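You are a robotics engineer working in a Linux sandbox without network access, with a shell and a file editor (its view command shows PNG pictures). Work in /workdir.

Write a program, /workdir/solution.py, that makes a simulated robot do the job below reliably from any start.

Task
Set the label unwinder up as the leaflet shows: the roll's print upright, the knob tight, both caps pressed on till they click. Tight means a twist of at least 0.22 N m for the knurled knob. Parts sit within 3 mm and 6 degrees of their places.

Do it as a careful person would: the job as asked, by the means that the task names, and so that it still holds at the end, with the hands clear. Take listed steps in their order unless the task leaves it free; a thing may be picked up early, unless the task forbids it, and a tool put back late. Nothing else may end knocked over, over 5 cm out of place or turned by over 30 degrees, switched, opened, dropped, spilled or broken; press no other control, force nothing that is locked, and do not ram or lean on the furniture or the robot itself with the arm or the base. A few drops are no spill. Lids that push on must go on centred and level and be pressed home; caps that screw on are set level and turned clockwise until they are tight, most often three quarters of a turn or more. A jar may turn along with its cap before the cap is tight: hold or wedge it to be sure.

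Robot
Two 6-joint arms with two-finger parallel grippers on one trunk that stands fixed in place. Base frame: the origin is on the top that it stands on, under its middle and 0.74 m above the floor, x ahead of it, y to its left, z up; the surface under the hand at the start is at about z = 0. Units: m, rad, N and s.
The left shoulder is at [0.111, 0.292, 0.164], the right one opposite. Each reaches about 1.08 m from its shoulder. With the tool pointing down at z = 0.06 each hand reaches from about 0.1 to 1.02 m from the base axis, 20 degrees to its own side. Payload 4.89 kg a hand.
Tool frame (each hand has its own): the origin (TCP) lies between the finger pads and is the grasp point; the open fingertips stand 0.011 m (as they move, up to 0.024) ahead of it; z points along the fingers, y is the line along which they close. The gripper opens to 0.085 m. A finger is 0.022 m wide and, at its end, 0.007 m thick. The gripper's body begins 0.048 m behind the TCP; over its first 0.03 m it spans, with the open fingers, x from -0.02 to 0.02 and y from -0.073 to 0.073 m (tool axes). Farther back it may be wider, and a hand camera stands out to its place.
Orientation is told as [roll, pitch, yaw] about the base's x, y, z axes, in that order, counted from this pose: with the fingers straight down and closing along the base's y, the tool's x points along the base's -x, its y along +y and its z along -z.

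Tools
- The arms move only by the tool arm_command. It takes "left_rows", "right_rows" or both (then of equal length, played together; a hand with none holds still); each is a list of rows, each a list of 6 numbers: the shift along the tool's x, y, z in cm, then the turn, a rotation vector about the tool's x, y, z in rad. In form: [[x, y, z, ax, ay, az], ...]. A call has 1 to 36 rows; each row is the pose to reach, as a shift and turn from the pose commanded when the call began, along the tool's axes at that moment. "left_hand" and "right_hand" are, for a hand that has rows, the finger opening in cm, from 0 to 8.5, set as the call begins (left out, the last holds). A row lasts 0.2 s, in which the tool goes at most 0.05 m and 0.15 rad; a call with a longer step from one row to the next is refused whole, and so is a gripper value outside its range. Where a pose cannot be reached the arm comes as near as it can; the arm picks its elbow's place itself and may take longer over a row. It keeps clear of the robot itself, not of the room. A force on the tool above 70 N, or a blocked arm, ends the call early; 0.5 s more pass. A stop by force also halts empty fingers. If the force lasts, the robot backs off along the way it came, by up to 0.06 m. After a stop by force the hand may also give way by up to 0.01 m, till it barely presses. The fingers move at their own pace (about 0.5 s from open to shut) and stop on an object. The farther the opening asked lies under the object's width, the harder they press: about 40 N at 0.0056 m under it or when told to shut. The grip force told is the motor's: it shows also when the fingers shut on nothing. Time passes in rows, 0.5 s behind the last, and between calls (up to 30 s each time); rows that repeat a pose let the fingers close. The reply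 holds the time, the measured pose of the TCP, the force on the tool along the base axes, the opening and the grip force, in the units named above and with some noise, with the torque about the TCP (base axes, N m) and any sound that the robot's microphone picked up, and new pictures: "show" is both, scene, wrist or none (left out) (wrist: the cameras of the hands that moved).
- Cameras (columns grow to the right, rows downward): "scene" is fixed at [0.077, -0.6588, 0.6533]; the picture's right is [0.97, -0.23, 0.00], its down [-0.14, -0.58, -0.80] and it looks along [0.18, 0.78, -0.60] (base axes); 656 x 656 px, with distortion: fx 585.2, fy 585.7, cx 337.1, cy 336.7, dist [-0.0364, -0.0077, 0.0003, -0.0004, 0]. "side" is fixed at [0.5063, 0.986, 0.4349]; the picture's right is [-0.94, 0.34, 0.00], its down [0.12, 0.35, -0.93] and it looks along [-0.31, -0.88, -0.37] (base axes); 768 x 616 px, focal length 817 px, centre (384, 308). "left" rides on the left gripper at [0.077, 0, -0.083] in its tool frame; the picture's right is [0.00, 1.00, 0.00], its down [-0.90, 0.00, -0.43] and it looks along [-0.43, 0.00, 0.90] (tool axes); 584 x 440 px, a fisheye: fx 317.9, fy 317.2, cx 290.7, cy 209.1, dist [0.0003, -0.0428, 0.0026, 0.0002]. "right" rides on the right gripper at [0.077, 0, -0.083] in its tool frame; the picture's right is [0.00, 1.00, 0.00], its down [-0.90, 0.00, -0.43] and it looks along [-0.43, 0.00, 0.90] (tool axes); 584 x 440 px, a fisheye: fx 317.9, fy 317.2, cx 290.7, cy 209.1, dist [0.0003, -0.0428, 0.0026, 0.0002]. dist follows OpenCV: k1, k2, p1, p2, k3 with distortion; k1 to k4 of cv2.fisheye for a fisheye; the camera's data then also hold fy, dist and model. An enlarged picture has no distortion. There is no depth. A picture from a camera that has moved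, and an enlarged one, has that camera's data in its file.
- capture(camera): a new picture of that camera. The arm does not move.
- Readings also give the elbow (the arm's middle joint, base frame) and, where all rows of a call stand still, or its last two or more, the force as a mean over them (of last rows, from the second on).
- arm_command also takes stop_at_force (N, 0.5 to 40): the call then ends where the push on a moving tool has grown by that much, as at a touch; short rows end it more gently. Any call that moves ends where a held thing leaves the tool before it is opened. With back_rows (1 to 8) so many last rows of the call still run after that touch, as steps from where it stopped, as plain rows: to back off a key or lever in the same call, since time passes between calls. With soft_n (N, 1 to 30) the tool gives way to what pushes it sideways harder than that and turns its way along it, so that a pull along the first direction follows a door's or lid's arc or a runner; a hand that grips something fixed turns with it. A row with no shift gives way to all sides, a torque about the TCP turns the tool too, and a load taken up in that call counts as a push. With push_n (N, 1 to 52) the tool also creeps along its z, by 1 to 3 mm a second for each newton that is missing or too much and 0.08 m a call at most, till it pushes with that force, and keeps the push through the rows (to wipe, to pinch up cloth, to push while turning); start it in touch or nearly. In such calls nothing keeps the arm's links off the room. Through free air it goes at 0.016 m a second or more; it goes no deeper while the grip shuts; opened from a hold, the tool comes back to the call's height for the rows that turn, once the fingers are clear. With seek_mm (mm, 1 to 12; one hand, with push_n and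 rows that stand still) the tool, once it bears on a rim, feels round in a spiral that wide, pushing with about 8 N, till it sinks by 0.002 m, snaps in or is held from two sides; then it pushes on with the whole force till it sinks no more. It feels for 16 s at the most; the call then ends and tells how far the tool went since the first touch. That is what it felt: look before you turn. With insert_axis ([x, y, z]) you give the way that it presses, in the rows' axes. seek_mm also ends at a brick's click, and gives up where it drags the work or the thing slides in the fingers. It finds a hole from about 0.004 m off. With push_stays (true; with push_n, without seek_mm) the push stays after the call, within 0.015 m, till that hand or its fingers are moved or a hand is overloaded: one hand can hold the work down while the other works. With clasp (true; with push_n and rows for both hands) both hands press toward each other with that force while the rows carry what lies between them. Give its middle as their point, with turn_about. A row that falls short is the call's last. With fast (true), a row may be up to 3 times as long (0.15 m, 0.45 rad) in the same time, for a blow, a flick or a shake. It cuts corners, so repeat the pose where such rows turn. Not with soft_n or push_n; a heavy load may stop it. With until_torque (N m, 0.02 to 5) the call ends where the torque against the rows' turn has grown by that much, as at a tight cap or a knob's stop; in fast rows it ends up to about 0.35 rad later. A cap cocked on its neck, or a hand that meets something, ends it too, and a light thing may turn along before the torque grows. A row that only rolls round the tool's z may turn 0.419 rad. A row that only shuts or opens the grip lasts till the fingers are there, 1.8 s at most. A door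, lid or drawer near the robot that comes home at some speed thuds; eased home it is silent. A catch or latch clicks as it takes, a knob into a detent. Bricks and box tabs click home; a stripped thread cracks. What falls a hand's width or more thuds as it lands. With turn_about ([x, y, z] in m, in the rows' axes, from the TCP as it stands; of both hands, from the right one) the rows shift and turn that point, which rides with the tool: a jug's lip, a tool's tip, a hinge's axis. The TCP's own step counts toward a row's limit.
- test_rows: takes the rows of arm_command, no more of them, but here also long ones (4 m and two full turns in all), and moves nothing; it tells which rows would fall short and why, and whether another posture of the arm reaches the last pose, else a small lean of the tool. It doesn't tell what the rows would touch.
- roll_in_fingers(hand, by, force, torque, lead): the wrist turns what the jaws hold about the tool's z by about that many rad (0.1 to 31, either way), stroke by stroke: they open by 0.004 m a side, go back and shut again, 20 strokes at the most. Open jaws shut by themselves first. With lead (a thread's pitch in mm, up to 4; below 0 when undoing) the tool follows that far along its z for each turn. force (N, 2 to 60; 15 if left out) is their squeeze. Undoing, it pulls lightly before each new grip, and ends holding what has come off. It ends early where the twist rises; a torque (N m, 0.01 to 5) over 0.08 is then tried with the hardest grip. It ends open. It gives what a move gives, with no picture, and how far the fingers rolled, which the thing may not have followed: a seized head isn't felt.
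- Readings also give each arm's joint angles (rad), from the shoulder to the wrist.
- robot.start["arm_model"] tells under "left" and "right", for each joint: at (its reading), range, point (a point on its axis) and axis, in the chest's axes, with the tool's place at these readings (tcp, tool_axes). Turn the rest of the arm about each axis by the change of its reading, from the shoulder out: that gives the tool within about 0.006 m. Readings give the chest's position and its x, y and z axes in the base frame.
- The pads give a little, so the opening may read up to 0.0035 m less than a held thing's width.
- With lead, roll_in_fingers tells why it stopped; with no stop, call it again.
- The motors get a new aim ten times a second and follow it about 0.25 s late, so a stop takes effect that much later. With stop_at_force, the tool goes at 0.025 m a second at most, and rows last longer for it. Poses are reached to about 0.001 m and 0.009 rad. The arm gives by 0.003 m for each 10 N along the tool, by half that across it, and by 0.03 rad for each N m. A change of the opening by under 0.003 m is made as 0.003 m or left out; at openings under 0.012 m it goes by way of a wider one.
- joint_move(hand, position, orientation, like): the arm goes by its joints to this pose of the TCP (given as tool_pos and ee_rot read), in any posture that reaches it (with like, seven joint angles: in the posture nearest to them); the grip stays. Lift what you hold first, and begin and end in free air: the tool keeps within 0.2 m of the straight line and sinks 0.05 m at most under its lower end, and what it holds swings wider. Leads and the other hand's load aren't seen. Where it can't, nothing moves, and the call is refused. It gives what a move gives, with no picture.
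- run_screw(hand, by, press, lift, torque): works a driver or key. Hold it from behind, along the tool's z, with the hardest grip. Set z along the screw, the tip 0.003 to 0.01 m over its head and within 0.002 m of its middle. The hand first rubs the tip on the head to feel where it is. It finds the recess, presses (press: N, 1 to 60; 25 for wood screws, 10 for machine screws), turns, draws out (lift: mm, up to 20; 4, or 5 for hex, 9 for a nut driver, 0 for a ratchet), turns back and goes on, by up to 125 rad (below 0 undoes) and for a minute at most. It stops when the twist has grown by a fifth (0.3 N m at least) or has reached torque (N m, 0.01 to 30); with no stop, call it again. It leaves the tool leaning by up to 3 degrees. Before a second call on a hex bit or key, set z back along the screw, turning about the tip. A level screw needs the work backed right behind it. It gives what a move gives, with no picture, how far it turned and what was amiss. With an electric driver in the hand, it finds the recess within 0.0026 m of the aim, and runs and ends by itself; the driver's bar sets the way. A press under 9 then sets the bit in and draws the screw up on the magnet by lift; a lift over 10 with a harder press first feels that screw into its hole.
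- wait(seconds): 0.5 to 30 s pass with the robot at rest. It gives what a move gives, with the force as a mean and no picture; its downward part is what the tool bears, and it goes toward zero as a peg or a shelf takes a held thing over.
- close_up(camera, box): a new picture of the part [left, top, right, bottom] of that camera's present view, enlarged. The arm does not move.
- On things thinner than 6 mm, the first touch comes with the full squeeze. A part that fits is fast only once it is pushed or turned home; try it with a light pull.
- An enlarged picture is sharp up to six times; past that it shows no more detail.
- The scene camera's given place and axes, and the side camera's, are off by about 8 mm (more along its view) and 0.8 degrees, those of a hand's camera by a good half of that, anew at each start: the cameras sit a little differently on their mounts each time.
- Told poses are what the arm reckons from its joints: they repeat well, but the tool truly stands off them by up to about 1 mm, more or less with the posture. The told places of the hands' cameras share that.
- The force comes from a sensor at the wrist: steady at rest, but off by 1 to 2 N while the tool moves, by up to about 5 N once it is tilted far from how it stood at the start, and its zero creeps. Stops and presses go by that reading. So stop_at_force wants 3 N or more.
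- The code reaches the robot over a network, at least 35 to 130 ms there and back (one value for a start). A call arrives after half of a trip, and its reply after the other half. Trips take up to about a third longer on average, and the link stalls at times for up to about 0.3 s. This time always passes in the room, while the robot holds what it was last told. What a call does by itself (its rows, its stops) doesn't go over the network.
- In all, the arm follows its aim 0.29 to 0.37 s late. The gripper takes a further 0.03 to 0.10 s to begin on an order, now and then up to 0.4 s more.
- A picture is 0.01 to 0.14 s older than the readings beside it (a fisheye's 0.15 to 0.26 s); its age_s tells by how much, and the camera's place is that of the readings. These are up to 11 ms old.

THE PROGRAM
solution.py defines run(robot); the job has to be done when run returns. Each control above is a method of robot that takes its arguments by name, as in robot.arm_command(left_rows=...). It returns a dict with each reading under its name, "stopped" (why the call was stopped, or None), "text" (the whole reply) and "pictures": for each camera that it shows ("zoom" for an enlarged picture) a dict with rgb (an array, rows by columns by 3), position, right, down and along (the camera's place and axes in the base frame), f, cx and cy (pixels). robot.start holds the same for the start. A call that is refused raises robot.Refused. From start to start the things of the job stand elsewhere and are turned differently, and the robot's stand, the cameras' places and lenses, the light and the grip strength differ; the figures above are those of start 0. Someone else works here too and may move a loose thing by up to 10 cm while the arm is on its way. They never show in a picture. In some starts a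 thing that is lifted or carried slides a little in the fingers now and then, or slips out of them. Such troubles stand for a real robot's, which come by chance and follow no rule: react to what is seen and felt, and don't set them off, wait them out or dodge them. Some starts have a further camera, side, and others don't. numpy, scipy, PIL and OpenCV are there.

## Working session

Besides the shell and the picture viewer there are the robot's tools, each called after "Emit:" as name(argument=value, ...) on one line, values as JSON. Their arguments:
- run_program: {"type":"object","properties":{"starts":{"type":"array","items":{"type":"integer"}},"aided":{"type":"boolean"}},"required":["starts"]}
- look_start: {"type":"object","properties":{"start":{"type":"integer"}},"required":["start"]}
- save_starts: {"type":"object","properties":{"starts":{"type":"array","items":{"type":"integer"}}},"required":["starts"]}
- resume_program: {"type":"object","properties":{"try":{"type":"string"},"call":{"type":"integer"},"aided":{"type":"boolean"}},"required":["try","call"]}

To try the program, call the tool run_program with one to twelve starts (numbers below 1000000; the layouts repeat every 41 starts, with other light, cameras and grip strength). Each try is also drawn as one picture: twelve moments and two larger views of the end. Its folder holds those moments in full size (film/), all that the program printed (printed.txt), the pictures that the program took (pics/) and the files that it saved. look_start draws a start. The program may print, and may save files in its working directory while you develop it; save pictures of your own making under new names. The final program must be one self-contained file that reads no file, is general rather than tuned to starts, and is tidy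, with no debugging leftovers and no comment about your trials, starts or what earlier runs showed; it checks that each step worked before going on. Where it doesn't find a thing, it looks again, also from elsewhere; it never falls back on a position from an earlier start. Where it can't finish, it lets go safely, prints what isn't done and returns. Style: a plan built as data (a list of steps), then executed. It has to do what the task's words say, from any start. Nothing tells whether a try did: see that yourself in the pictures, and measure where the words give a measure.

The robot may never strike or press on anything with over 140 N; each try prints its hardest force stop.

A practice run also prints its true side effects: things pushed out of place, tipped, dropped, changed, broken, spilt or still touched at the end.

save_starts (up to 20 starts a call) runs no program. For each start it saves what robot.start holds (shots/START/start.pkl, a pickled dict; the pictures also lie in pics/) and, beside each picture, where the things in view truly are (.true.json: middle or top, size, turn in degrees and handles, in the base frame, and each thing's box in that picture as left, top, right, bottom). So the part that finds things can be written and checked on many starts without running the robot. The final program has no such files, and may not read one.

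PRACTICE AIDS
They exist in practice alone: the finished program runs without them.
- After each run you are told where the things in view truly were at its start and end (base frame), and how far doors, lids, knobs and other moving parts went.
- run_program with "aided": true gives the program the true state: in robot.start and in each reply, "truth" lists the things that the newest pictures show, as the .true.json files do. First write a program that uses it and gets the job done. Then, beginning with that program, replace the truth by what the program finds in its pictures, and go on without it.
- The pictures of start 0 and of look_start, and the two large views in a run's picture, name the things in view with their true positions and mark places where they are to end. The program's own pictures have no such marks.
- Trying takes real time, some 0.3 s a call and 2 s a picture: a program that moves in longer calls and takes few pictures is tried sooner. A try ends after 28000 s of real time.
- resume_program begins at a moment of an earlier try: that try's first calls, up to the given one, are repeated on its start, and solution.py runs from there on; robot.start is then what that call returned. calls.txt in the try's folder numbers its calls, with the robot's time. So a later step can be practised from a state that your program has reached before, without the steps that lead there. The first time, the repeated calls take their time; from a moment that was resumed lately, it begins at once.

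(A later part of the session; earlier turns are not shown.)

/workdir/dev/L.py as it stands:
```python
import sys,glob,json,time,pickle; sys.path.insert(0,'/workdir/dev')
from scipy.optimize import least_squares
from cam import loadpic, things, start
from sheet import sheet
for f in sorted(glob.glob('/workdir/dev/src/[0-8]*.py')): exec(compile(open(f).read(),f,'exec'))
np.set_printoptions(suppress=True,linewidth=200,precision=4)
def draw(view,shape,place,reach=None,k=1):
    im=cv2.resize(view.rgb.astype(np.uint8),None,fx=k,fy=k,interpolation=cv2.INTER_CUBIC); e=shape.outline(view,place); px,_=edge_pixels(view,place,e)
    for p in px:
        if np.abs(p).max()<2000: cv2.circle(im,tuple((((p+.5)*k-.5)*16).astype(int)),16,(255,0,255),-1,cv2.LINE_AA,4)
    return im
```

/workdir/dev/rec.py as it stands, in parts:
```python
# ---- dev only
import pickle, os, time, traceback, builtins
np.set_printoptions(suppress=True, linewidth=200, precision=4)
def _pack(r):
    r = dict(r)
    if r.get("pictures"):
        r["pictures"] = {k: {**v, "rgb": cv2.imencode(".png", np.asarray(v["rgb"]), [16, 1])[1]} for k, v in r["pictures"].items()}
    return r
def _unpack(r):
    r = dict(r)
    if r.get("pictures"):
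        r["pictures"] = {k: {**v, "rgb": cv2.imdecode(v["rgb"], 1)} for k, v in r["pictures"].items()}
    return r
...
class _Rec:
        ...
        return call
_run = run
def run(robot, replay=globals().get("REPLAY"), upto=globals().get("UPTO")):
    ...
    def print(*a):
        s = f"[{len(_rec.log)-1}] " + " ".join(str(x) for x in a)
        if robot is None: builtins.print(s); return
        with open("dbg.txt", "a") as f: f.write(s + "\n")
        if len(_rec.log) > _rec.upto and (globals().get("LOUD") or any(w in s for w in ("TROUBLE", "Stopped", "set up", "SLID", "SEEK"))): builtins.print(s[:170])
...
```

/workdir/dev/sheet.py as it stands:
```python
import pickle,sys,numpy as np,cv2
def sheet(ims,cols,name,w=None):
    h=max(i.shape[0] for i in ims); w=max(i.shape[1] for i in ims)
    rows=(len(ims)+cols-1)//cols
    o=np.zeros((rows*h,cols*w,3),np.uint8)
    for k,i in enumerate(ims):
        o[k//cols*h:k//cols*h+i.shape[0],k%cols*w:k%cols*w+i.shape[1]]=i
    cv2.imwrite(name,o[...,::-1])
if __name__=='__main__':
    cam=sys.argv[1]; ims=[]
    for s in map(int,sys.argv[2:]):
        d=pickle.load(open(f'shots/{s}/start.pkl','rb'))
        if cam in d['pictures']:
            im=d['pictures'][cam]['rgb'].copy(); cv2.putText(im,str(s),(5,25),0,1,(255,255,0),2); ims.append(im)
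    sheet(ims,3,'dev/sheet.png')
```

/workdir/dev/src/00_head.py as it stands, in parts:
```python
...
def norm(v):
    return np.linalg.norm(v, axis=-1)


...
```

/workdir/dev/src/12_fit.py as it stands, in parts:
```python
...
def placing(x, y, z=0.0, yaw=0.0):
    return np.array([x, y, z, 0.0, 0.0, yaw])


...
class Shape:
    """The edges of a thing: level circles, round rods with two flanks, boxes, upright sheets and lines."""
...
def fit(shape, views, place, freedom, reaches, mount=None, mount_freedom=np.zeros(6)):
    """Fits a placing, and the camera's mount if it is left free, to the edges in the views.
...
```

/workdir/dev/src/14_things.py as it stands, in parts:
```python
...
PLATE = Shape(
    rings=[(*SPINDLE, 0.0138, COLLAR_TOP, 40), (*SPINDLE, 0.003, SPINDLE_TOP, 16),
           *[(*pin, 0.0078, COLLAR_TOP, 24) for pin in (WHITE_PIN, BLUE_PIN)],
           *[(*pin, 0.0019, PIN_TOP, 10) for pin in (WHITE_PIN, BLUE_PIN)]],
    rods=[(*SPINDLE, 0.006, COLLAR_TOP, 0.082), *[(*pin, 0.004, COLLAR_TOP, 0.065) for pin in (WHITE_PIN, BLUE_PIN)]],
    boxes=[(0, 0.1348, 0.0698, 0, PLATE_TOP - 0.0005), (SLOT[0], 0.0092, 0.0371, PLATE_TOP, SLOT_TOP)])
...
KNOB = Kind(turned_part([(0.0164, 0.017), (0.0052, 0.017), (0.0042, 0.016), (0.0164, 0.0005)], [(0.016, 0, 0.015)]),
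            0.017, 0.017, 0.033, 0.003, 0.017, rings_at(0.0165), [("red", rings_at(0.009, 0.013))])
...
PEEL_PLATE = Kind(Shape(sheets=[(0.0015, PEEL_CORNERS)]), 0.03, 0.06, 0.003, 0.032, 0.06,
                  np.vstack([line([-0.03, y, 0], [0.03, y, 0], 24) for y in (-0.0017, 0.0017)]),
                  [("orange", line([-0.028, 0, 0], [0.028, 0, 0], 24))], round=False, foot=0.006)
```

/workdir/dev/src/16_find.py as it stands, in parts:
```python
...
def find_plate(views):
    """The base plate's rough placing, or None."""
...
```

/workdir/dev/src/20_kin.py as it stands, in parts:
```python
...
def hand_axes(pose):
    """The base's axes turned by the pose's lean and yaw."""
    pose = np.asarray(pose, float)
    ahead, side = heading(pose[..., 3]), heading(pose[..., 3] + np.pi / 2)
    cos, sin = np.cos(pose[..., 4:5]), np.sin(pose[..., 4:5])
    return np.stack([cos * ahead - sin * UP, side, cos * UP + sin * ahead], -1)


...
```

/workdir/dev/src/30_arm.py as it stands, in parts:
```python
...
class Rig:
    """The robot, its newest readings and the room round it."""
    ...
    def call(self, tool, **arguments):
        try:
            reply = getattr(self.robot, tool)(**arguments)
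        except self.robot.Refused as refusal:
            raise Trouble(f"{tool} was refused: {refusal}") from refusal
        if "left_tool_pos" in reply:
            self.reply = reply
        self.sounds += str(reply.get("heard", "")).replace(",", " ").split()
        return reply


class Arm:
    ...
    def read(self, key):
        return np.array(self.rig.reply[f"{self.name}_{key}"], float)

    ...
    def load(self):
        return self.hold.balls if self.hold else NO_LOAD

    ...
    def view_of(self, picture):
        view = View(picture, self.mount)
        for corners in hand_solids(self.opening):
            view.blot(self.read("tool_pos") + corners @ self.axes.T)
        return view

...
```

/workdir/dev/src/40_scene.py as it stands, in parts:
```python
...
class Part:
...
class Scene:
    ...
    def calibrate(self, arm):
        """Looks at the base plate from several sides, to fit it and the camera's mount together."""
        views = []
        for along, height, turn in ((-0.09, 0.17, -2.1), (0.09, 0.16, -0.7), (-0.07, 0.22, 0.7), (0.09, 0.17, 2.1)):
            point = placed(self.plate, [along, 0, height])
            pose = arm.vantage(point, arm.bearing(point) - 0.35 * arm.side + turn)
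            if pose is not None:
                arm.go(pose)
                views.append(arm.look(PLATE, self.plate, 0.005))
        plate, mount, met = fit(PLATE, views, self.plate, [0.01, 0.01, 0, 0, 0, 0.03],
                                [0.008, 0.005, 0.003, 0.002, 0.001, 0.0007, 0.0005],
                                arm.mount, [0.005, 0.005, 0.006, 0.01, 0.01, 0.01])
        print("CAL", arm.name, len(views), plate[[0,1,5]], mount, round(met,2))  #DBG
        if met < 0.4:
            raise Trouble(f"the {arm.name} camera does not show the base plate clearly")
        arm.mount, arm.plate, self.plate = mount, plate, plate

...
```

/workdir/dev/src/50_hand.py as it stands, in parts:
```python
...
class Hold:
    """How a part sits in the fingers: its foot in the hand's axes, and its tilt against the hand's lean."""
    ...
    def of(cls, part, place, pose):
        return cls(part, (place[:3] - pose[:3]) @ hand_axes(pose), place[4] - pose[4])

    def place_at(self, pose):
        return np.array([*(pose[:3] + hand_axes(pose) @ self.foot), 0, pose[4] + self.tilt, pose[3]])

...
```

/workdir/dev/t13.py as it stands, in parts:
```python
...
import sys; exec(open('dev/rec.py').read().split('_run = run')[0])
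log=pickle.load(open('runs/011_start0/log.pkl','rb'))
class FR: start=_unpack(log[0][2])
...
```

```bash
cd /workdir; grep -h CAL runs/016_start*/dbg.txt; cat > dev/R.py <<'E'
from L import *
exec(open('/workdir/dev/rec.py').read().split('_run = run')[0].replace('import pickle, os, time,','import pickle, os,'))
class Log:
    def __init__(s,run):
        s.dir=sorted(glob.glob(f'/workdir/runs/{run}'))[-1]; s.log=pickle.load(open(s.dir+'/log.pkl','rb'))
        class FR: start=_unpack(s.log[0][2])
        s.rig=Rig(FR)
        import re,os
        for l in (open(s.dir+'/dbg.txt') if os.path.exists(s.dir+'/dbg.txt') else []):
            if 'CAL' in l:
                A=getattr(s.rig,l.split()[2]); v=[np.array(x.split(),float) for x in re.findall(r'\[([-\d. e+]+)\]',l)]
                A.plate=placing(v[1][0],v[1][1],0,v[1][2]); A.mount=v[2]
    def at(s,i):
        s.rig.reply=[r for n,k,r in s.log[:i+1] if not isinstance(r,str) and 'left_tool_pos' in r][-1]
    def arm(s,i):
        k=s.log[i][1]; return getattr(s.rig,k.get('camera') or k.get('hand') or ('left' if 'left_rows' in k else 'right'))
    def view(s,i):
        s.at(i); return s.arm(i).view_of(list(_unpack(s.log[i][2])['pictures'].values())[0])
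    def idx(s,*names): return [i for i,e in enumerate(s.log) if e[0] in names]
    def truth(s,i,name): return [t for t in s.log[i][2].get('truth',[]) if name in t['name']]
def small(im,k=.5,t=''):
    im=cv2.resize(np.asarray(im,np.uint8),None,fx=k,fy=k,interpolation=cv2.INTER_AREA); cv2.putText(im,str(t),(3,14),0,.5,(255,0,0),1); return im
E
cat > dev/t14.py <<'E'
from R import *
ims=[]
for s in (1,3,5):
    G=Log(f'016_start{s}'); G.rig.left.mount=np.zeros(6)
    p=find_plate([G.view(i) for i in G.idx('capture')]); V=[G.view(i) for i in G.idx('close_up')]; print(s,p)
    q,m,met=fit(PLATE,V,p,[.01,.01,0,0,0,.03],[.008,.005,.003,.002,.001,.0007,.0005],np.zeros(6),[.005,.005,.006,.01,.01,.01]); print(q,m,met)
    ims+=[small(draw(v,PLATE,q),.55) for v in V]
sheet(ims,4,'dev/sheet.png')
E
python3 dev/t14.py
```

```text
[54] CAL left 4 [ 0.2838  0.1021 -1.5721] [ 0.0039  0.0025 -0.008  -0.0084 -0.0161 -0.0017] 0.27
[54] CAL left 4 [ 0.3352  0.0546 -1.5704] [-0.0001  0.0025 -0.0006  0.0005  0.0002 -0.0029] 0.72
[71] CAL right 4 [ 0.3348  0.0554 -1.5707] [ 0.002  -0.0023  0.0018  0.006   0.0006 -0.003 ] 0.7
[55] CAL left 4 [ 0.3281 -0.0006 -1.5666] [-0.0032  0.0011  0.001   0.0053  0.0139 -0.0052] 0.24
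[54] CAL left 4 [ 0.3354  0.1544 -1.5728] [ 0.0017  0.0029 -0.0019  0.0018 -0.0034  0.0004] 0.73
[72] CAL right 4 [ 0.3347  0.1558 -1.5703] [ 0.0017 -0.0038  0.0054 -0.0015  0.004   0.0012] 0.61
[55] CAL left 4 [ 0.2852  0.0038 -1.5672] [-0.0051  0.0015 -0.0085  0.0029  0.0105  0.0055] 0.32
[55] CAL left 4 [ 0.2859  0.0054 -1.5702] [-0.0042 -0.0019 -0.0022  0.0031  0.0024 -0.0008] 0.77
[72] CAL right 4 [ 0.2857  0.005  -1.5698] [-0.004   0.0024  0.0121  0.0046  0.0054  0.0066] 0.77
1 [ 0.2809  0.0998 -0.      0.      0.     -1.57  ]
[ 0.2838  0.1021  0.      0.      0.     -1.5721] [ 0.0039  0.0025 -0.008  -0.0084 -0.0161 -0.0017] 0.2707993474714519
3 [ 0.3245 -0.0014  0.      0.      0.     -1.5724]
[ 0.3281 -0.0006  0.      0.      0.     -1.5666] [-0.0032  0.0011  0.001   0.0053  0.0139 -0.0052] 0.24262295081967214
5 [ 0.2882  0.0051 -0.      0.      0.     -1.5694]
[ 0.2852  0.0038  0.      0.      0.     -1.5672] [-0.0051  0.0015 -0.0085  0.0029  0.0105  0.0055] 0.3166529942575882
```

View /workdir/dev/sheet.png

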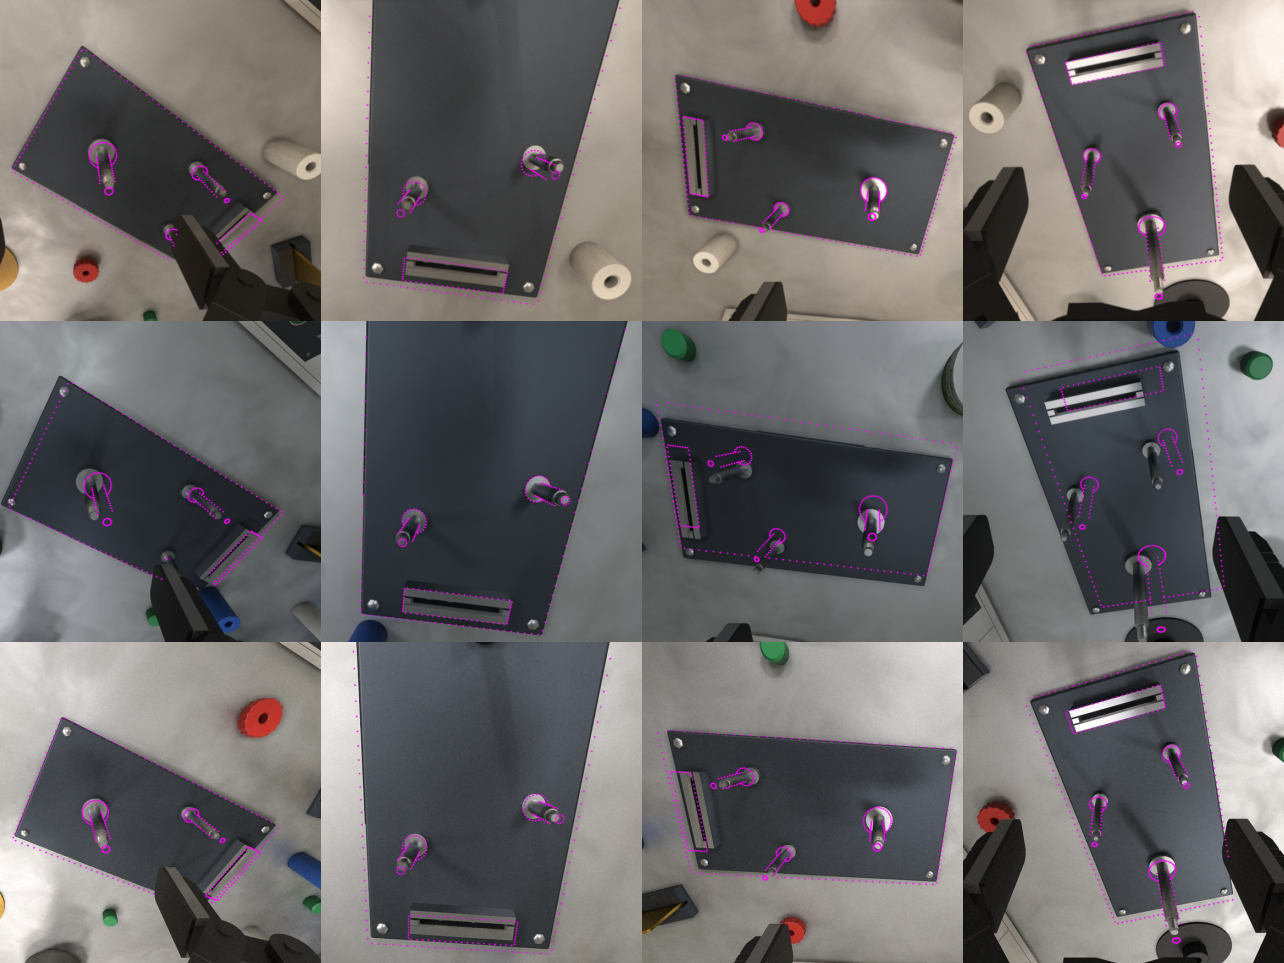

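```bash
cd /workdir; cat > dev/t14.py <<'E'
from R import *
OUT=Shape(boxes=PLATE.boxes[:1]); rng=np.random.default_rng(0)
for s in (1,3,5,2,4,6):
    G=Log(f'016_start{s}'); G.rig.left.mount=np.zeros(6); G.rig.right.mount=np.zeros(6)
    p=find_plate([G.view(i) for i in G.idx('capture')[:11]])
    for V in ([G.view(i) for i in G.idx('close_up')[k:k+4]] for k in (0,4)):
      if not V: continue
      o=[]
      for t in range(5):
        p0=p+(t>0)*rng.normal(size=6)*[.006,.006,0,0,0,.01]; m0=(t>0)*rng.normal(size=6)*[.004,.004,.004,.006,.006,.006]
        q,m,met=fit(OUT,V,p0,[.02,.02,0,0,0,.03],[.03,.02,.012,.008,.005,.003],m0,[.006]*3+[.01]*3)
        q,m,met=fit(PLATE,V,q,[.01,.01,0,0,0,.03],[.003,.002,.001,.0007,.0005],m,[.006]*3+[.01]*3); o.append(round(met,2))
        if t==0: r=q[[0,1,5]],m*1000
      print(s,r[0],r[1].round(1),np.array(o))
E
python3 dev/t14.py
```

```text
1 [ 0.2846  0.1038 -1.5719] [ -2.8   4.6 -11.7 -10.5   9.4   7.8] [0.64 0.64 0.64 0.64 0.64]
3 [ 0.3352  0.0047 -1.5699] [ 7.6 -2.  -0.3 10.2  0.7 -8.5] [0.7 0.7 0.7 0.7 0.7]
5 [ 0.285   0.0045 -1.571 ] [ -2.2   2.2 -16.3  -5.6  -2.4   4.1] [0.78 0.78 0.78 0.78 0.78]
2 [ 0.3352  0.0546 -1.5704] [-0.1  2.5 -0.6  0.5  0.2 -2.9] [0.72 0.72 0.72 0.72 0.72]
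2 [ 0.3348  0.0554 -1.5707] [ 2.  -2.3  1.8  6.   0.6 -3. ] [0.7 0.7 0.7 0.7 0.7]
4 [ 0.3354  0.1544 -1.5728] [ 1.7  2.9 -1.9  1.8 -3.4  0.4] [0.73 0.73 0.73 0.73 0.73]
4 [ 0.3347  0.1558 -1.5703] [ 1.7 -3.8  5.4 -1.5  4.   1.2] [0.61 0.61 0.61 0.61 0.61]
6 [ 0.2859  0.0054 -1.5702] [-4.2 -1.9 -2.2  3.1  2.4 -0.8] [0.77 0.77 0.77 0.77 0.77]
6 [ 0.2857  0.005  -1.5698] [-4.   2.4 12.1  4.6  5.5  6.6] [0.77 0.77 0.77 0.77 0.77]
```

```bash
cd /workdir; python3 - <<'E'
p='/workdir/dev/src/40_scene.py'; s=open(p).read()
a=s.index("        plate, mount, met = fit(PLATE"); b=s.index('        print("CAL"')
s=s[:a]+'''        plate, mount = self.plate, arm.mount
        for shape, reaches in ((Shape(boxes=PLATE.boxes[:1]), [0.03, 0.02, 0.012, 0.008, 0.005, 0.003]),
                               (PLATE, [0.003, 0.002, 0.001, 0.0007, 0.0005])):
            plate, mount, met = fit(shape, views, plate, [0.02, 0.02, 0, 0, 0, 0.03], reaches,
                                    mount, [0.006, 0.006, 0.008, 0.01, 0.01, 0.01])
'''+s[b:]
open(p,'w').write(s)
E
cat > dev/slides.py <<'E'
from R import *
import sys
# prints changes of the true pose of the held thing in the hand frame
for run in sys.argv[1:]:
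    G=Log(run); last=None; print('==',G.dir[-14:])
    for i,(n,k,r) in enumerate(G.log):
        if isinstance(r,str) or 'left_tool_pos' not in r or i==0 or i>600: continue
        G.at(i); A=G.arm(i); P=A.pose
        if A.read('grasp_force')<10 or n=='roll_in_fingers' or A.opening<.001:
            if last is not None and 'left the tool' in str(r['stopped']): print(i,'LEFT',last[0],'tcp',P[:3],[(t['centre'],t['tilt']) for t in r['truth'] if t['name']==last[0]],r.get('heard'))
            last=None; continue
        T=[t for t in r['truth'] if norm(np.array(t['centre'])-P[:3])<.05 and min(abs(np.array(t['size'][:2])-A.opening).min(),abs(A.opening-.0245) if 'hub' in t['name'] else 1,abs(A.opening-.032) if 'cover' in t['name'] else 1)<.004]
        if not T: continue
        t=min(T,key=lambda t:norm(np.array(t['centre'])-P[:3])); d=(np.array(t['centre'])-P[:3])@hand_axes(P)*1000
        if last is None: last=(t['name'],d,t['tilt'],d)
        if norm(d-last[1])>1.6 or abs(t['tilt']-last[2])>2:
            print(i,t['name'],'total',(d-last[3]).round(1),'tilt',t['tilt'],'z',P[2].round(3),'rows',len(k.get(A.name+'_rows',[])),[x for x in k if 'rows' not in x],str(r['stopped'])[25:60],r.get('heard','')); last=(t['name'],d,t['tilt'],last[3])
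E
python3 dev/slides.py 016_start4 016_start6 016_start2 | cut -c1-170
```

```text
== uns/016_start4
153 knurled knob total [ 0.5  0.2 -0.1] tilt 6 z 0.121 rows 5 ['stop_at_force']  
157 knurled knob total [ 0.1  0.1 -0.2] tilt 3 z 0.126 rows 7 []  
176 knurled knob total [ 0.1 -0.2  1.2] tilt 8 z 0.13 rows 5 []  
196 guide roller total [ 0.6  0.2 -5.3] tilt 0 z 0.128 rows 7 []  
243 retaining cap total [-0.1  0.4  2.6] tilt 0 z 0.091 rows 2 ['stop_at_force']  
278 LEFT peel plate tcp [ 0.4498 -0.0411  0.1426] [([0.446, -0.047, 0.036], 0)] None
305 LEFT peel plate tcp [ 0.4451 -0.0463  0.1475] [([0.449, -0.047, 0.036], 8)] None
== uns/016_start6
145 knurled knob total [ 0.5  0.4 -0.5] tilt 0 z 0.117 rows 5 ['stop_at_force'] and): the force on the tool changed 
235 retaining cap total [-0.3 -0.1  1.9] tilt 0 z 0.092 rows 2 ['stop_at_force']  
237 retaining cap total [-0.5 -0.2  3.8] tilt 0 z 0.09 rows 2 ['stop_at_force']  
244 retaining cap total [-0.6 -0.   4.4] tilt 6 z 0.1 rows 10 []  
246 retaining cap total [-0.4  0.5  3.7] tilt 13 z 0.026 rows 19 ['stop_at_force'] and): the force on the tool changed 
251 retaining cap total [1.1 0.2 4.9] tilt 14 z 0.026 rows 20 ['stop_at_force'] and): the force on the tool changed 
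269 retaining cap total [-0.9  0.5  4.4] tilt 14 z 0.102 rows 24 []  
270 retaining cap total [0.6 1.5 4.2] tilt 14 z 0.103 rows 24 []  
272 retaining cap total [0.2 0.7 4.6] tilt 23 z 0.026 rows 20 ['stop_at_force'] and): the force on the tool changed 
278 retaining cap total [0.6 0.9 4.4] tilt 29 z 0.026 rows 22 ['stop_at_force'] and): the force on the tool changed 
281 LEFT retaining cap tcp [ 0.3767 -0.0675  0.0935] [([0.423, -0.076, 0.008], 0), ([0.25, -0.055, 0.075], 0)] None
== uns/016_start2
352 peel plate total [-0.3 -0.2  0.3] tilt 3 z 0.057 rows 19 ['stop_at_force'] hand): the force on the tool change 
357 peel plate total [-0.7 -0.1  0.4] tilt 0 z 0.056 rows 19 ['stop_at_force'] hand): the force on the tool change 
523 peel plate total [-0.4 -0.6  2. ] tilt 0 z 0.133 rows 7 []  
```

```bash
cd /workdir; f(){ awk -v a=$2 -v b=$3 '{n=substr($1,2)+0} n>=a&&n<=b' runs/$1/dbg.txt | cut -c1-${4:-130}; }; f 016_start4 126 134 420;  f 016_start4 140 158; f 016_start4 272 283; echo; f 016_start6 226 246; echo; f 016_start2 278 299 330
```

```text
[129]    hold [ 0.0929 -0.8131 -0.0836  0.7299] 0.82 
[131]    lower True 13.4 None
[132]    hold [-0.2709 -0.4769  0.3103  0.3763] 0.81 
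[133]    SEEK -0.0 [] {'stopped': 'stopped in row 3 (left hand): it sank and bears again, or is held from two sides; the commanded pose is now the measured one', 'time': 243.2, "left joints allow a turn about the tool's z of": [2.967, -2.967], 'the left tool went since the first touch': [-0.0014, -0.0004, -0.0001], 'stopped in row 3 (left hand)': 'it sank and bears again, or is held from two sides; the commanded pose
[134]    lower True -0.1 None
[140] knob left [0.3167 0.4505 0.0258 0.5236 0.    ]
[142]    measure [0.3185 0.4524 0.    ] 0.84
[145]    measure [0.3179 0.4524 0.5236] 0.88
[146]    closed 0.0335 27.7
[147]    hold [0. 0. 0. 0.] 0.94 
[151]    hold [  0.6762   0.0292  -8.7155 -94.4739] 0.89 SLID
[153]    lower False -4.5 None
[154]    hold [  0.0897  -0.397   -6.4504 112.6653] 0.88 SLID
[154] TROUBLE the knob does not go on
[158]    hold [-1.2843 -0.1714  0.9259 19.0718] 0.79 SLID
[272]    measure [ 0.4495 -0.0413  1.0292] 0.83
[275]    measure [ 0.449  -0.0419 -2.1136] 0.85
[276]    closed 0.0029 22.8
[277]    hold [0. 0. 0. 0.] 0.82 
[278] TROUBLE the left arm was stopped on its way: stopped in row 6 (left hand): the held thing left the tool; the commanded pose 
[282]    hold [  2.4694  -0.7726  -0.76   -33.1488] 0.74 SLID
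[283]    set down [ 0.4467 -0.0452  0.0344  0.     -0.0171 -0.525 ]

[226]    closed 0.02 26.6
[227]    hold [0. 0. 0. 0.] 0.93 
[231]    hold [ 0.6031  0.2903 -0.0078  2.0042] 0.99 
[233]    lower False -0.1 snap
[234]    hold [0.6215 0.2542 0.1753 2.9561] 0.97 
[235]    lower False -1.4 None
[236]    hold [-0.0309  0.5245  1.3071  6.2919] 1.0 
[237]    lower False -3.3 None
[238]    hold [  -7.0523   -0.1496   10.9096 -109.0171] 0.77 SLID
[239]    lower True 7.4 None
[240]    hold [-0.3214 -0.0282  0.5939 -0.3691] 0.79 
[241]    SEEK 7.4 [] {'stopped': 'stopped in row 3 (left hand): it sank and bears again, or is held from two sides; the commanded 
[241] TROUBLE the blue roller's cap does not go on
[245]    hold [   4.8608    0.4882   -2.1797 -135.4188] 0.74 SLID
[246]    set down [ 0.3956  0.0051  0.0085  0.     -0.0194 -0.0004]

[278] peel plate right [ 0.4485 -0.184   0.0619  1.52    0.    ]
[280]    measure [ 0.4484 -0.1916  1.4371] 0.72
[283]    measure [ 0.4481 -0.1924  1.4318] 0.76
[284]    closed 0.0028 34.6
[285]    hold [0. 0. 0. 0.] 0.59 
[289]    hold [-2.8287  0.1525  7.553  31.8864] 0.51 SLID
[291]    lower True 22.5 None
[292]    hold [ 0.1396 -0.5167  2.8856 14.0549] 0.76 SLID
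[293]    SEEK 10.5 [] {'stopped': 'stopped in row 3 (right hand): it sank and bears again, or is held from two sides; the commanded pose is now the measured one', 'time': 617.1, "right joints allow a turn about the tool's z of": [2.443, -3.665], 'the right tool went since the first touch': [-0.0037, -0.0002, -0.0148], 'stopped i
[294]    lower True 10.3 None
[295]    hold [ 1.4968 -0.4444 -1.1699 -6.8487] 0.71 SLID
[296]    SEEK 9.4 [] {'stopped': 'stopped in row 3 (right hand): it sank and bears again, or is held from two sides; the commanded pose is now the measured one', 'time': 623.5, "right joints allow a turn about the tool's z of": [2.443, -3.665], 'the right tool went since the first touch': [-0.0015, -0.0009, 0.0004], 'stopped in 
[297]    lower True 9.1 None
[298]    hold [ 1.0706 -0.1704 -0.6597 -5.4604] 0.74 
[299]    SEEK 9.3 [] {'stopped': None, 'time': 642.0, "right joints allow a turn about the tool's z of": [2.269, -3.665], 'the right tool went since the first touch': [0.002, 0.0005, 0.0002]}
```

```bash
cd /workdir; cat > dev/t15.py <<'E'
from R import *
G=Log('016_start4'); ims=[]
G.at(146); A=G.rig.left; h=Hold.of(Part('k',KNOB),placing(.3179,.4524,0,.5236),A.pose)
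for i in (147,151):
    v=G.view(i); e=h.place_at(A.pose)
    for sunk in (0,.004,.008):
        p,_,met=fit(KNOB.shape,[v],e-[0,0,sunk,0,0,0],[.004,.002,.004,0,.08,0],[.003,.002,.001,.0005]); s=Hold.of(h.part,p,A.pose); print(i,sunk,(s.foot-h.foot)*1000,round(s.tilt-h.tilt,3),round(met,2))
        if sunk!=.004: ims.append(small(draw(v,KNOB.shape,p),.55,(i,sunk)))
for i,p in ((272,placing(.4495,-.0413,.006,1.0292)),(275,placing(.449,-.0419,.006,-2.1136))):
    ims.append(small(draw(G.view(i),PEEL_PLATE.shape,p),.55,i))
ims+=[small(G.view(277).rgb,.55,277),small(G.view(282).rgb,.55,282)]
for i in range(276,280): r=G.log[i][2]; print(i,G.log[i][0],r.get('left_contact_force'),r.get('left_width'),r.get('left_grasp_force'),r.get('left_tool_pos'),[(t['centre'],t['yaw'],t['tilt']) for t in G.truth(i,'plate')])
sheet(ims,4,'dev/sheet.png')
E
python3 dev/t15.py
```

```text
147 0 [ 0.765   0.195  -0.4467] -0.001 0.89
147 0.004 [ 0.102   0.1058 -0.0273] 0.017 0.94
147 0.008 [-0.1869  0.2312 -7.8948] -0.047 0.87
151 0 [ 3.1963 -0.0714 -2.6157] -0.059 0.86
151 0.004 [ 0.431  -0.1206 -0.1949] -0.008 0.87
151 0.008 [ 0.6133  0.2563 -8.2724] -0.079 0.85
276 arm_command [-0.6, 0.1, 0.1] 0.0029 22.8 [0.4501, -0.0407, 0.0619] [([0.446, -0.046, 0.036], -121.0, 0), ([0.446, -0.046, 0.008], -121.0, 0)]
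277 close_up None None None None [([0.446, -0.046, 0.036], -121.0, 0), ([0.446, -0.046, 0.008], -121.0, 0)]
278 arm_command [-0.1, -0.2, -0.3] 0.0 21.3 [0.4498, -0.0411, 0.1426] [([0.446, -0.047, 0.036], -121.0, 0), ([0.446, -0.046, 0.008], -121.0, 0)]
279 arm_command [0.3, 0.2, -0.7] 0.0 21.5 [0.4496, -0.0413, 0.1659] [([0.446, -0.047, 0.036], -121.0, 0), ([0.446, -0.046, 0.008], -121.0, 0)]
```

View /workdir/dev/sheet.png

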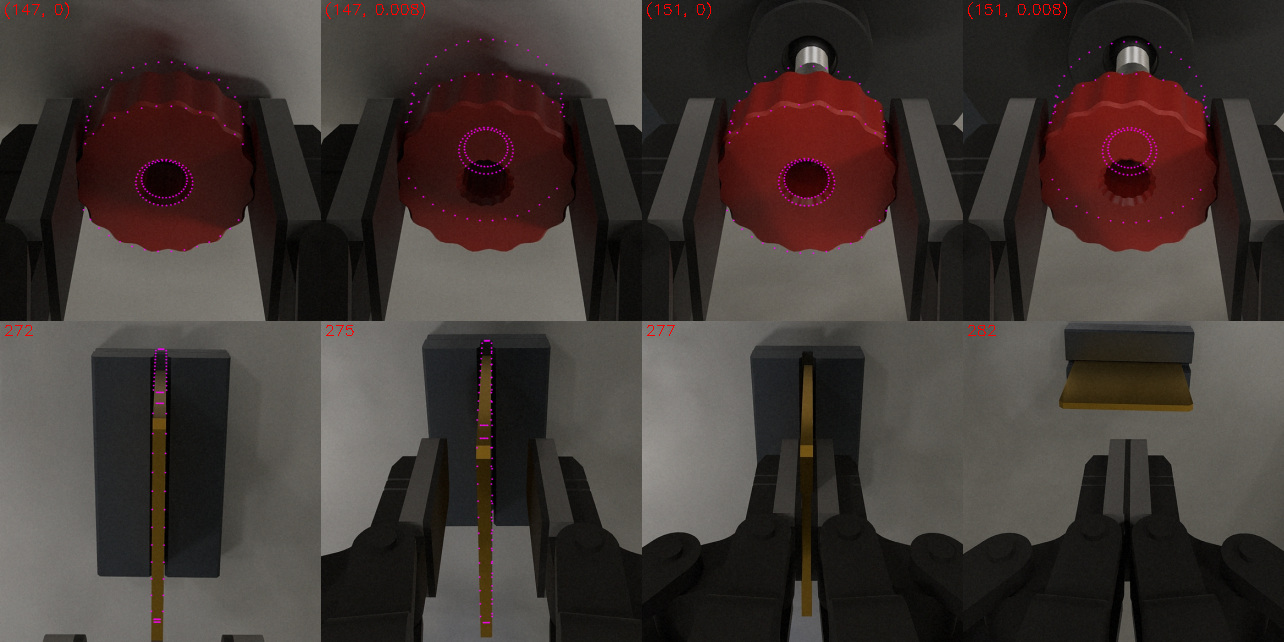

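```bash
cd /workdir/dev; wc -l src/*; cat build.sh; cat src/00_head.py src/10_view.py src/12_fit.py
```

```text
   48 src/00_head.py
   55 src/10_view.py
  148 src/12_fit.py
   89 src/14_things.py
  106 src/16_find.py
  120 src/20_kin.py
  272 src/30_arm.py
  123 src/40_scene.py
  255 src/50_hand.py
   64 src/60_steps.py
   48 src/90_run.py
 1328 total
#!/bin/bash
# build.sh [runfile|-] [replayRunPrefix upto]   (dev build, with recorder)
cd /workdir; R=${1:--}; [ "$R" = - ] && R=$(ls dev/src/9*.py)
{ cat dev/src/[0-8]*.py $R; [ -n "$2" ] && echo "REPLAY='$(ls -d /workdir/runs/$2* | head -1)/log.pkl'; UPTO=$3"; cat dev/rec.py; } > solution.py; python3 -m py_compile solution.py
"""Sets the label unwinder up as its leaflet shows.

The hand cameras find the base plate, the leaflet and the loose parts.  Each
hand's camera is calibrated on the base plate.  PLAN then lists the leaflet's
steps; each is done by the arm that has the most room, and is checked by touch,
sound and sight before the next begins.
"""
import itertools
from dataclasses import dataclass, field

import cv2
import numpy as np
from scipy.ndimage import gaussian_filter1d, maximum_filter
from scipy.spatial.transform import Rotation

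UP = np.array([0.0, 0.0, 1.0])


class Trouble(Exception):
    """A step did not work out; the message says what was seen or felt."""


class NoWay(Trouble):
    """An arm cannot get to a pose, and has not moved."""


def wrap(angle):
    return (angle + np.pi) % (2 * np.pi) - np.pi


def norm(v):
    return np.linalg.norm(v, axis=-1)


def unit(v):
    return v / (norm(v)[..., None] + 1e-12)


def heading(angle):
    """Level unit vectors at these angles from the base's x."""
    angle = np.asarray(angle, float)
    return np.stack([np.cos(angle), np.sin(angle), np.zeros_like(angle)], -1)


def turn_z(angle):
    return Rotation.from_rotvec(angle * UP).as_matrix()


# ---------------------------------------------------------------- pictures

class View:
    """A picture and its camera; mount is the camera's shift and turn from where it is told to be."""

    def __init__(self, picture, mount=np.zeros(6)):
        self.picture = picture
        self.rgb = np.asarray(picture["rgb"], np.float32) if "rgb" in picture else None
        self.blind = None if self.rgb is None else np.zeros(self.rgb.shape[:2], np.uint8)
        self.remount(mount)

    def remount(self, mount):
        told = np.array([self.picture[key] for key in ("right", "down", "along")], float).T
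        self.position = np.asarray(self.picture["position"], float) + told @ mount[:3]
        self.axes = told @ Rotation.from_rotvec(mount[3:]).as_matrix()
        return self

    def project(self, points):
        lens = self.picture
        x, y, z = np.moveaxis((np.asarray(points) - self.position) @ self.axes, -1, 0)
        if lens.get("model") == "fisheye":
            off_axis = np.hypot(x, y) + 1e-12
            angle = np.minimum(np.arctan2(off_axis, z), 1.3)
            scale = angle * np.polyval([*lens["dist"][::-1], 1], angle ** 2) / off_axis
        else:
            scale = 1 / np.maximum(z, 1e-4)
        return np.stack([lens["f"] * x * scale + lens["cx"], lens.get("fy", lens["f"]) * y * scale + lens["cy"]], -1)

    def rays(self, pixels):
        lens = self.picture
        flat = (np.asarray(pixels, float) - [lens["cx"], lens["cy"]]) / [lens["f"], lens.get("fy", lens["f"])]
        if lens.get("model") == "fisheye":
            angles = np.linspace(0, 1.3, 200)
            angle = np.interp(norm(flat), angles * np.polyval([*lens["dist"][::-1], 1], angles ** 2), angles)
            flat = unit(flat) * np.tan(angle)[..., None]
        return unit(np.concatenate([flat, np.ones_like(flat[..., :1])], -1)) @ self.axes.T

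    def blot(self, corners):
        """Leaves out the part of the picture that a solid with these corners covers."""
        outline = cv2.convexHull(np.clip(self.project(corners), -9999, 9999).round().astype(np.int32))
        cv2.fillConvexPoly(self.blind, outline, 1)

    def shows(self, pixels):
        inside = ((pixels >= 4) & (pixels <= np.array(self.rgb.shape[1::-1]) - 5)).all(-1)
        return inside & (self.sample(pixels, self.blind) == 0)

    def sample(self, pixels, image=None):
        """The picture's colours at an array of pixels with one or two axes."""
        grid = np.clip(pixels, -9, 9999).astype(np.float32)
        grid = grid[None] if grid.ndim == 2 else grid
        image = self.rgb if image is None else image
        colours = cv2.remap(image, grid[..., 0], grid[..., 1], cv2.INTER_LINEAR, borderMode=cv2.BORDER_REPLICATE)
        return colours[0] if np.ndim(pixels) == 2 else colours


# ---------------------------------------------------------------- fitting shapes to edges
# A placing is [x, y, z, tilt about x, tilt about y, yaw] of a thing's foot.

def placing(x, y, z=0.0, yaw=0.0):
    return np.array([x, y, z, 0.0, 0.0, yaw])


def placing_axes(place):
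    return Rotation.from_euler("xyz", place[3:]).as_matrix()


def placed(place, points):
    return np.asarray(points) @ placing_axes(place).T + place[:3]


def ring(radius, z, count=36, centre=(0.0, 0.0)):
    """Points on a level circle and the circle's direction at each."""
    angles = (np.arange(count) + 0.5) * 2 * np.pi / count
    return np.hstack([radius * heading(angles) + [*centre, z], heading(angles + np.pi / 2)])


def line(start, end, count):
    """Points on a straight edge, short of its ends, and its direction at each."""
    start, end = np.array(start, float), np.array(end, float)
    points = start + ((np.arange(count) + 0.5) / count)[:, None] * (end - start)
    return np.hstack([points, np.tile(unit(end - start), (count, 1))])


@dataclass
class Shape:
    """The edges of a thing: level circles, round rods with two flanks, boxes, upright sheets and lines."""
    rings: list = field(default_factory=list)       # x, y, radius, z, number of points
    rods: list = field(default_factory=list)        # x, y, radius, foot, top
    boxes: list = field(default_factory=list)       # x, half length, half width, foot, top
    sheets: list = field(default_factory=list)      # half thickness, corners [x, z] anticlockwise
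    lines: list = field(default_factory=list)       # start, end, number of points

    def edges(self, eye):
        """Points on the edges seen from the eye (in the thing's frame) with their directions."""
        edges = [ring(radius, z, count, (x, y)) for x, y, radius, z, count in self.rings]
        edges += [line(*entry) for entry in self.lines]
        for x, y, radius, foot, top in self.rods:
            bearing = np.arctan2(eye[1] - y, eye[0] - x)
            spread = np.arccos(min(radius / (np.hypot(eye[0] - x, eye[1] - y) + 1e-9), 1))
            if top - foot > 0.008 and spread > 0.9:
                for flank in radius * heading([bearing - spread, bearing + spread]):
                    edges.append(line(flank + [x, y, foot], flank + [x, y, top], int((top - foot) / 0.006) + 2))
        for x, length, width, foot, top in self.boxes:
            corners = np.array([[x - length, -width, 0], [x + length, -width, 0],
                                [x + length, width, 0], [x - length, width, 0]])
            for start, end in zip(corners, np.roll(corners, -1, 0)):
                faces_eye = np.cross(end - start, UP) @ (eye - start) > 0
                z = foot if faces_eye and foot == 0 else top
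                edges.append(line(start + z * UP, end + z * UP, int(np.sqrt(norm(end - start)) * 70)))
        for half, corners in self.sheets:
            starts = np.insert(corners, 1, 0, axis=1)
            ends, across = np.roll(starts, -1, 0), np.array([0, half, 0])
            faces_eye = (np.cross(across, ends - starts) * (eye - starts)).sum(1) > 0
            for start, end, side, side_before in zip(starts, ends, faces_eye, np.roll(faces_eye, 1)):
                if side or side_before:
                    edges.append(line(start - 0.6 * across, start + 0.6 * across, 6))
                if norm(end - start) > 0.01:
                    edges += [line(start + way * across, end + way * across, 12)
                              for way in (-1, 1) if side or way * eye[1] > half]
        edges = np.vstack(edges)
        return edges[self.in_sight(edges[:, :3], eye)]

    def in_sight(self, points, eye):
        seen = np.ones(len(points), bool)
        run = (eye - points)[:, :2] / np.maximum(eye[2] - points[:, 2:], 1e-4)
        for x, y, radius, foot, top in self.rods:
            start = points[:, :2] - [x, y]
            nearest = -(start * run).sum(1) / ((run ** 2).sum(1) + 1e-12)
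            rise = np.clip(nearest, np.maximum(foot - points[:, 2], 0), top - points[:, 2])
            seen &= (points[:, 2] >= top - 1e-5) | (norm(start + rise[:, None] * run) > radius - 0.0001)
        return seen

    def outline(self, view, place):
        edges = self.edges((view.position - place[:3]) @ placing_axes(place))
        return edges[view.shows(view.project(placed(place, edges[:, :3])))]


def edge_pixels(view, place, edges):
    """Where the edges lie in the picture, and their directions there."""
    pixels = view.project(placed(place, edges[:, :3]))
    return pixels, unit(view.project(placed(place, edges[:, :3] + 1e-4 * edges[:, 3:])) - pixels)


def nearest_edges(view, place, edges, reach):
    """The strongest step in colour across each edge within reach (m): found, its pixel, its normal."""
    pixels, along = edge_pixels(view, place, edges)
    across = along[:, ::-1] * [-1, 1]
    reach = max(reach * view.picture["f"] / norm(place[:3] - view.position), 1.5)
    offsets = np.arange(-int(2 * reach) - 6, int(2 * reach) + 7) / 2
    grid = pixels[:, None] + offsets[:, None] * across[:, None]
    profile = sum(view.sample(grid + shift * along[:, None]) for shift in (-2, -1, 0, 1, 2)) / 5
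    slope = norm(gaussian_filter1d(np.sqrt(profile + 8), 1.8, axis=1, order=1))
    peaks = (slope[:, 1:-1] >= slope[:, :-2]) & (slope[:, 1:-1] > slope[:, 2:]) & (np.abs(offsets[1:-1]) <= reach)
    merit = peaks * np.sqrt(slope[:, 1:-1]) * np.exp(-0.7 * (offsets[1:-1] / reach) ** 2)
    best, row = merit.argmax(1) + 1, np.arange(len(edges))
    before, at, after = slope[row, best - 1], slope[row, best], slope[row, best + 1]
    offset = offsets[best] + 0.25 * (after - before) / np.maximum(2 * at - before - after, 1e-9)
    return (merit.max(1) > 0) & (at > 0.03), pixels + offset[:, None] * across, across


def fit(shape, views, place, freedom, reaches, mount=None, mount_freedom=np.zeros(6)):
    """Fits a placing, and the camera's mount if it is left free, to the edges in the views.

    The freedoms tell how far each number may be off.  Gives the placing, the
    mount and the share of the shape's edges that were met.
    """
    guess = np.r_[place, np.zeros(6) if mount is None else mount]
    basis = np.diag(np.r_[freedom, mount_freedom])
    basis = basis[basis.any(1)]

    def misfits(values):
        if mount is not None:
            for view in views:
                view.remount(values[6:])
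        return np.concatenate([((view.project(placed(values[:6], points)) - pixels) * across).sum(1)
                               for view, points, pixels, across in matches])

    change = np.zeros(len(basis))
    for reach in reaches:
        values, matches, total = guess + change @ basis, [], 0
        for view in views:
            edges = shape.outline(view, values[:6])
            if len(edges) < 8:
                continue
            found, pixels, across = nearest_edges(view, values[:6], edges, reach)
            pixel_size = norm(values[:3] - view.position) / view.picture["f"]
            matches.append((view, edges[found, :3], pixels[found], across[found] * pixel_size))
            total += len(edges)
        if not matches:
            return guess[:6], guess[6:], 0.0
        gaps = misfits(values)
        slopes = np.array([misfits(values + 1e-3 * row) - gaps for row in basis]).T / 1e-3
        step = np.zeros(len(basis))
        for _ in range(8):
            weights = 1 / ((0.3 * reach) ** 2 + (gaps + slopes @ step) ** 2)
            step = -np.linalg.solve(slopes.T * weights @ slopes + np.eye(len(basis)),
                                    slopes.T * weights @ gaps + change)
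        change += step
        gaps = misfits(guess + change @ basis)
    values = guess + change @ basis
    return values[:6], values[6:], np.sum(np.abs(gaps) < 0.6 * reaches[-1]) / total
```

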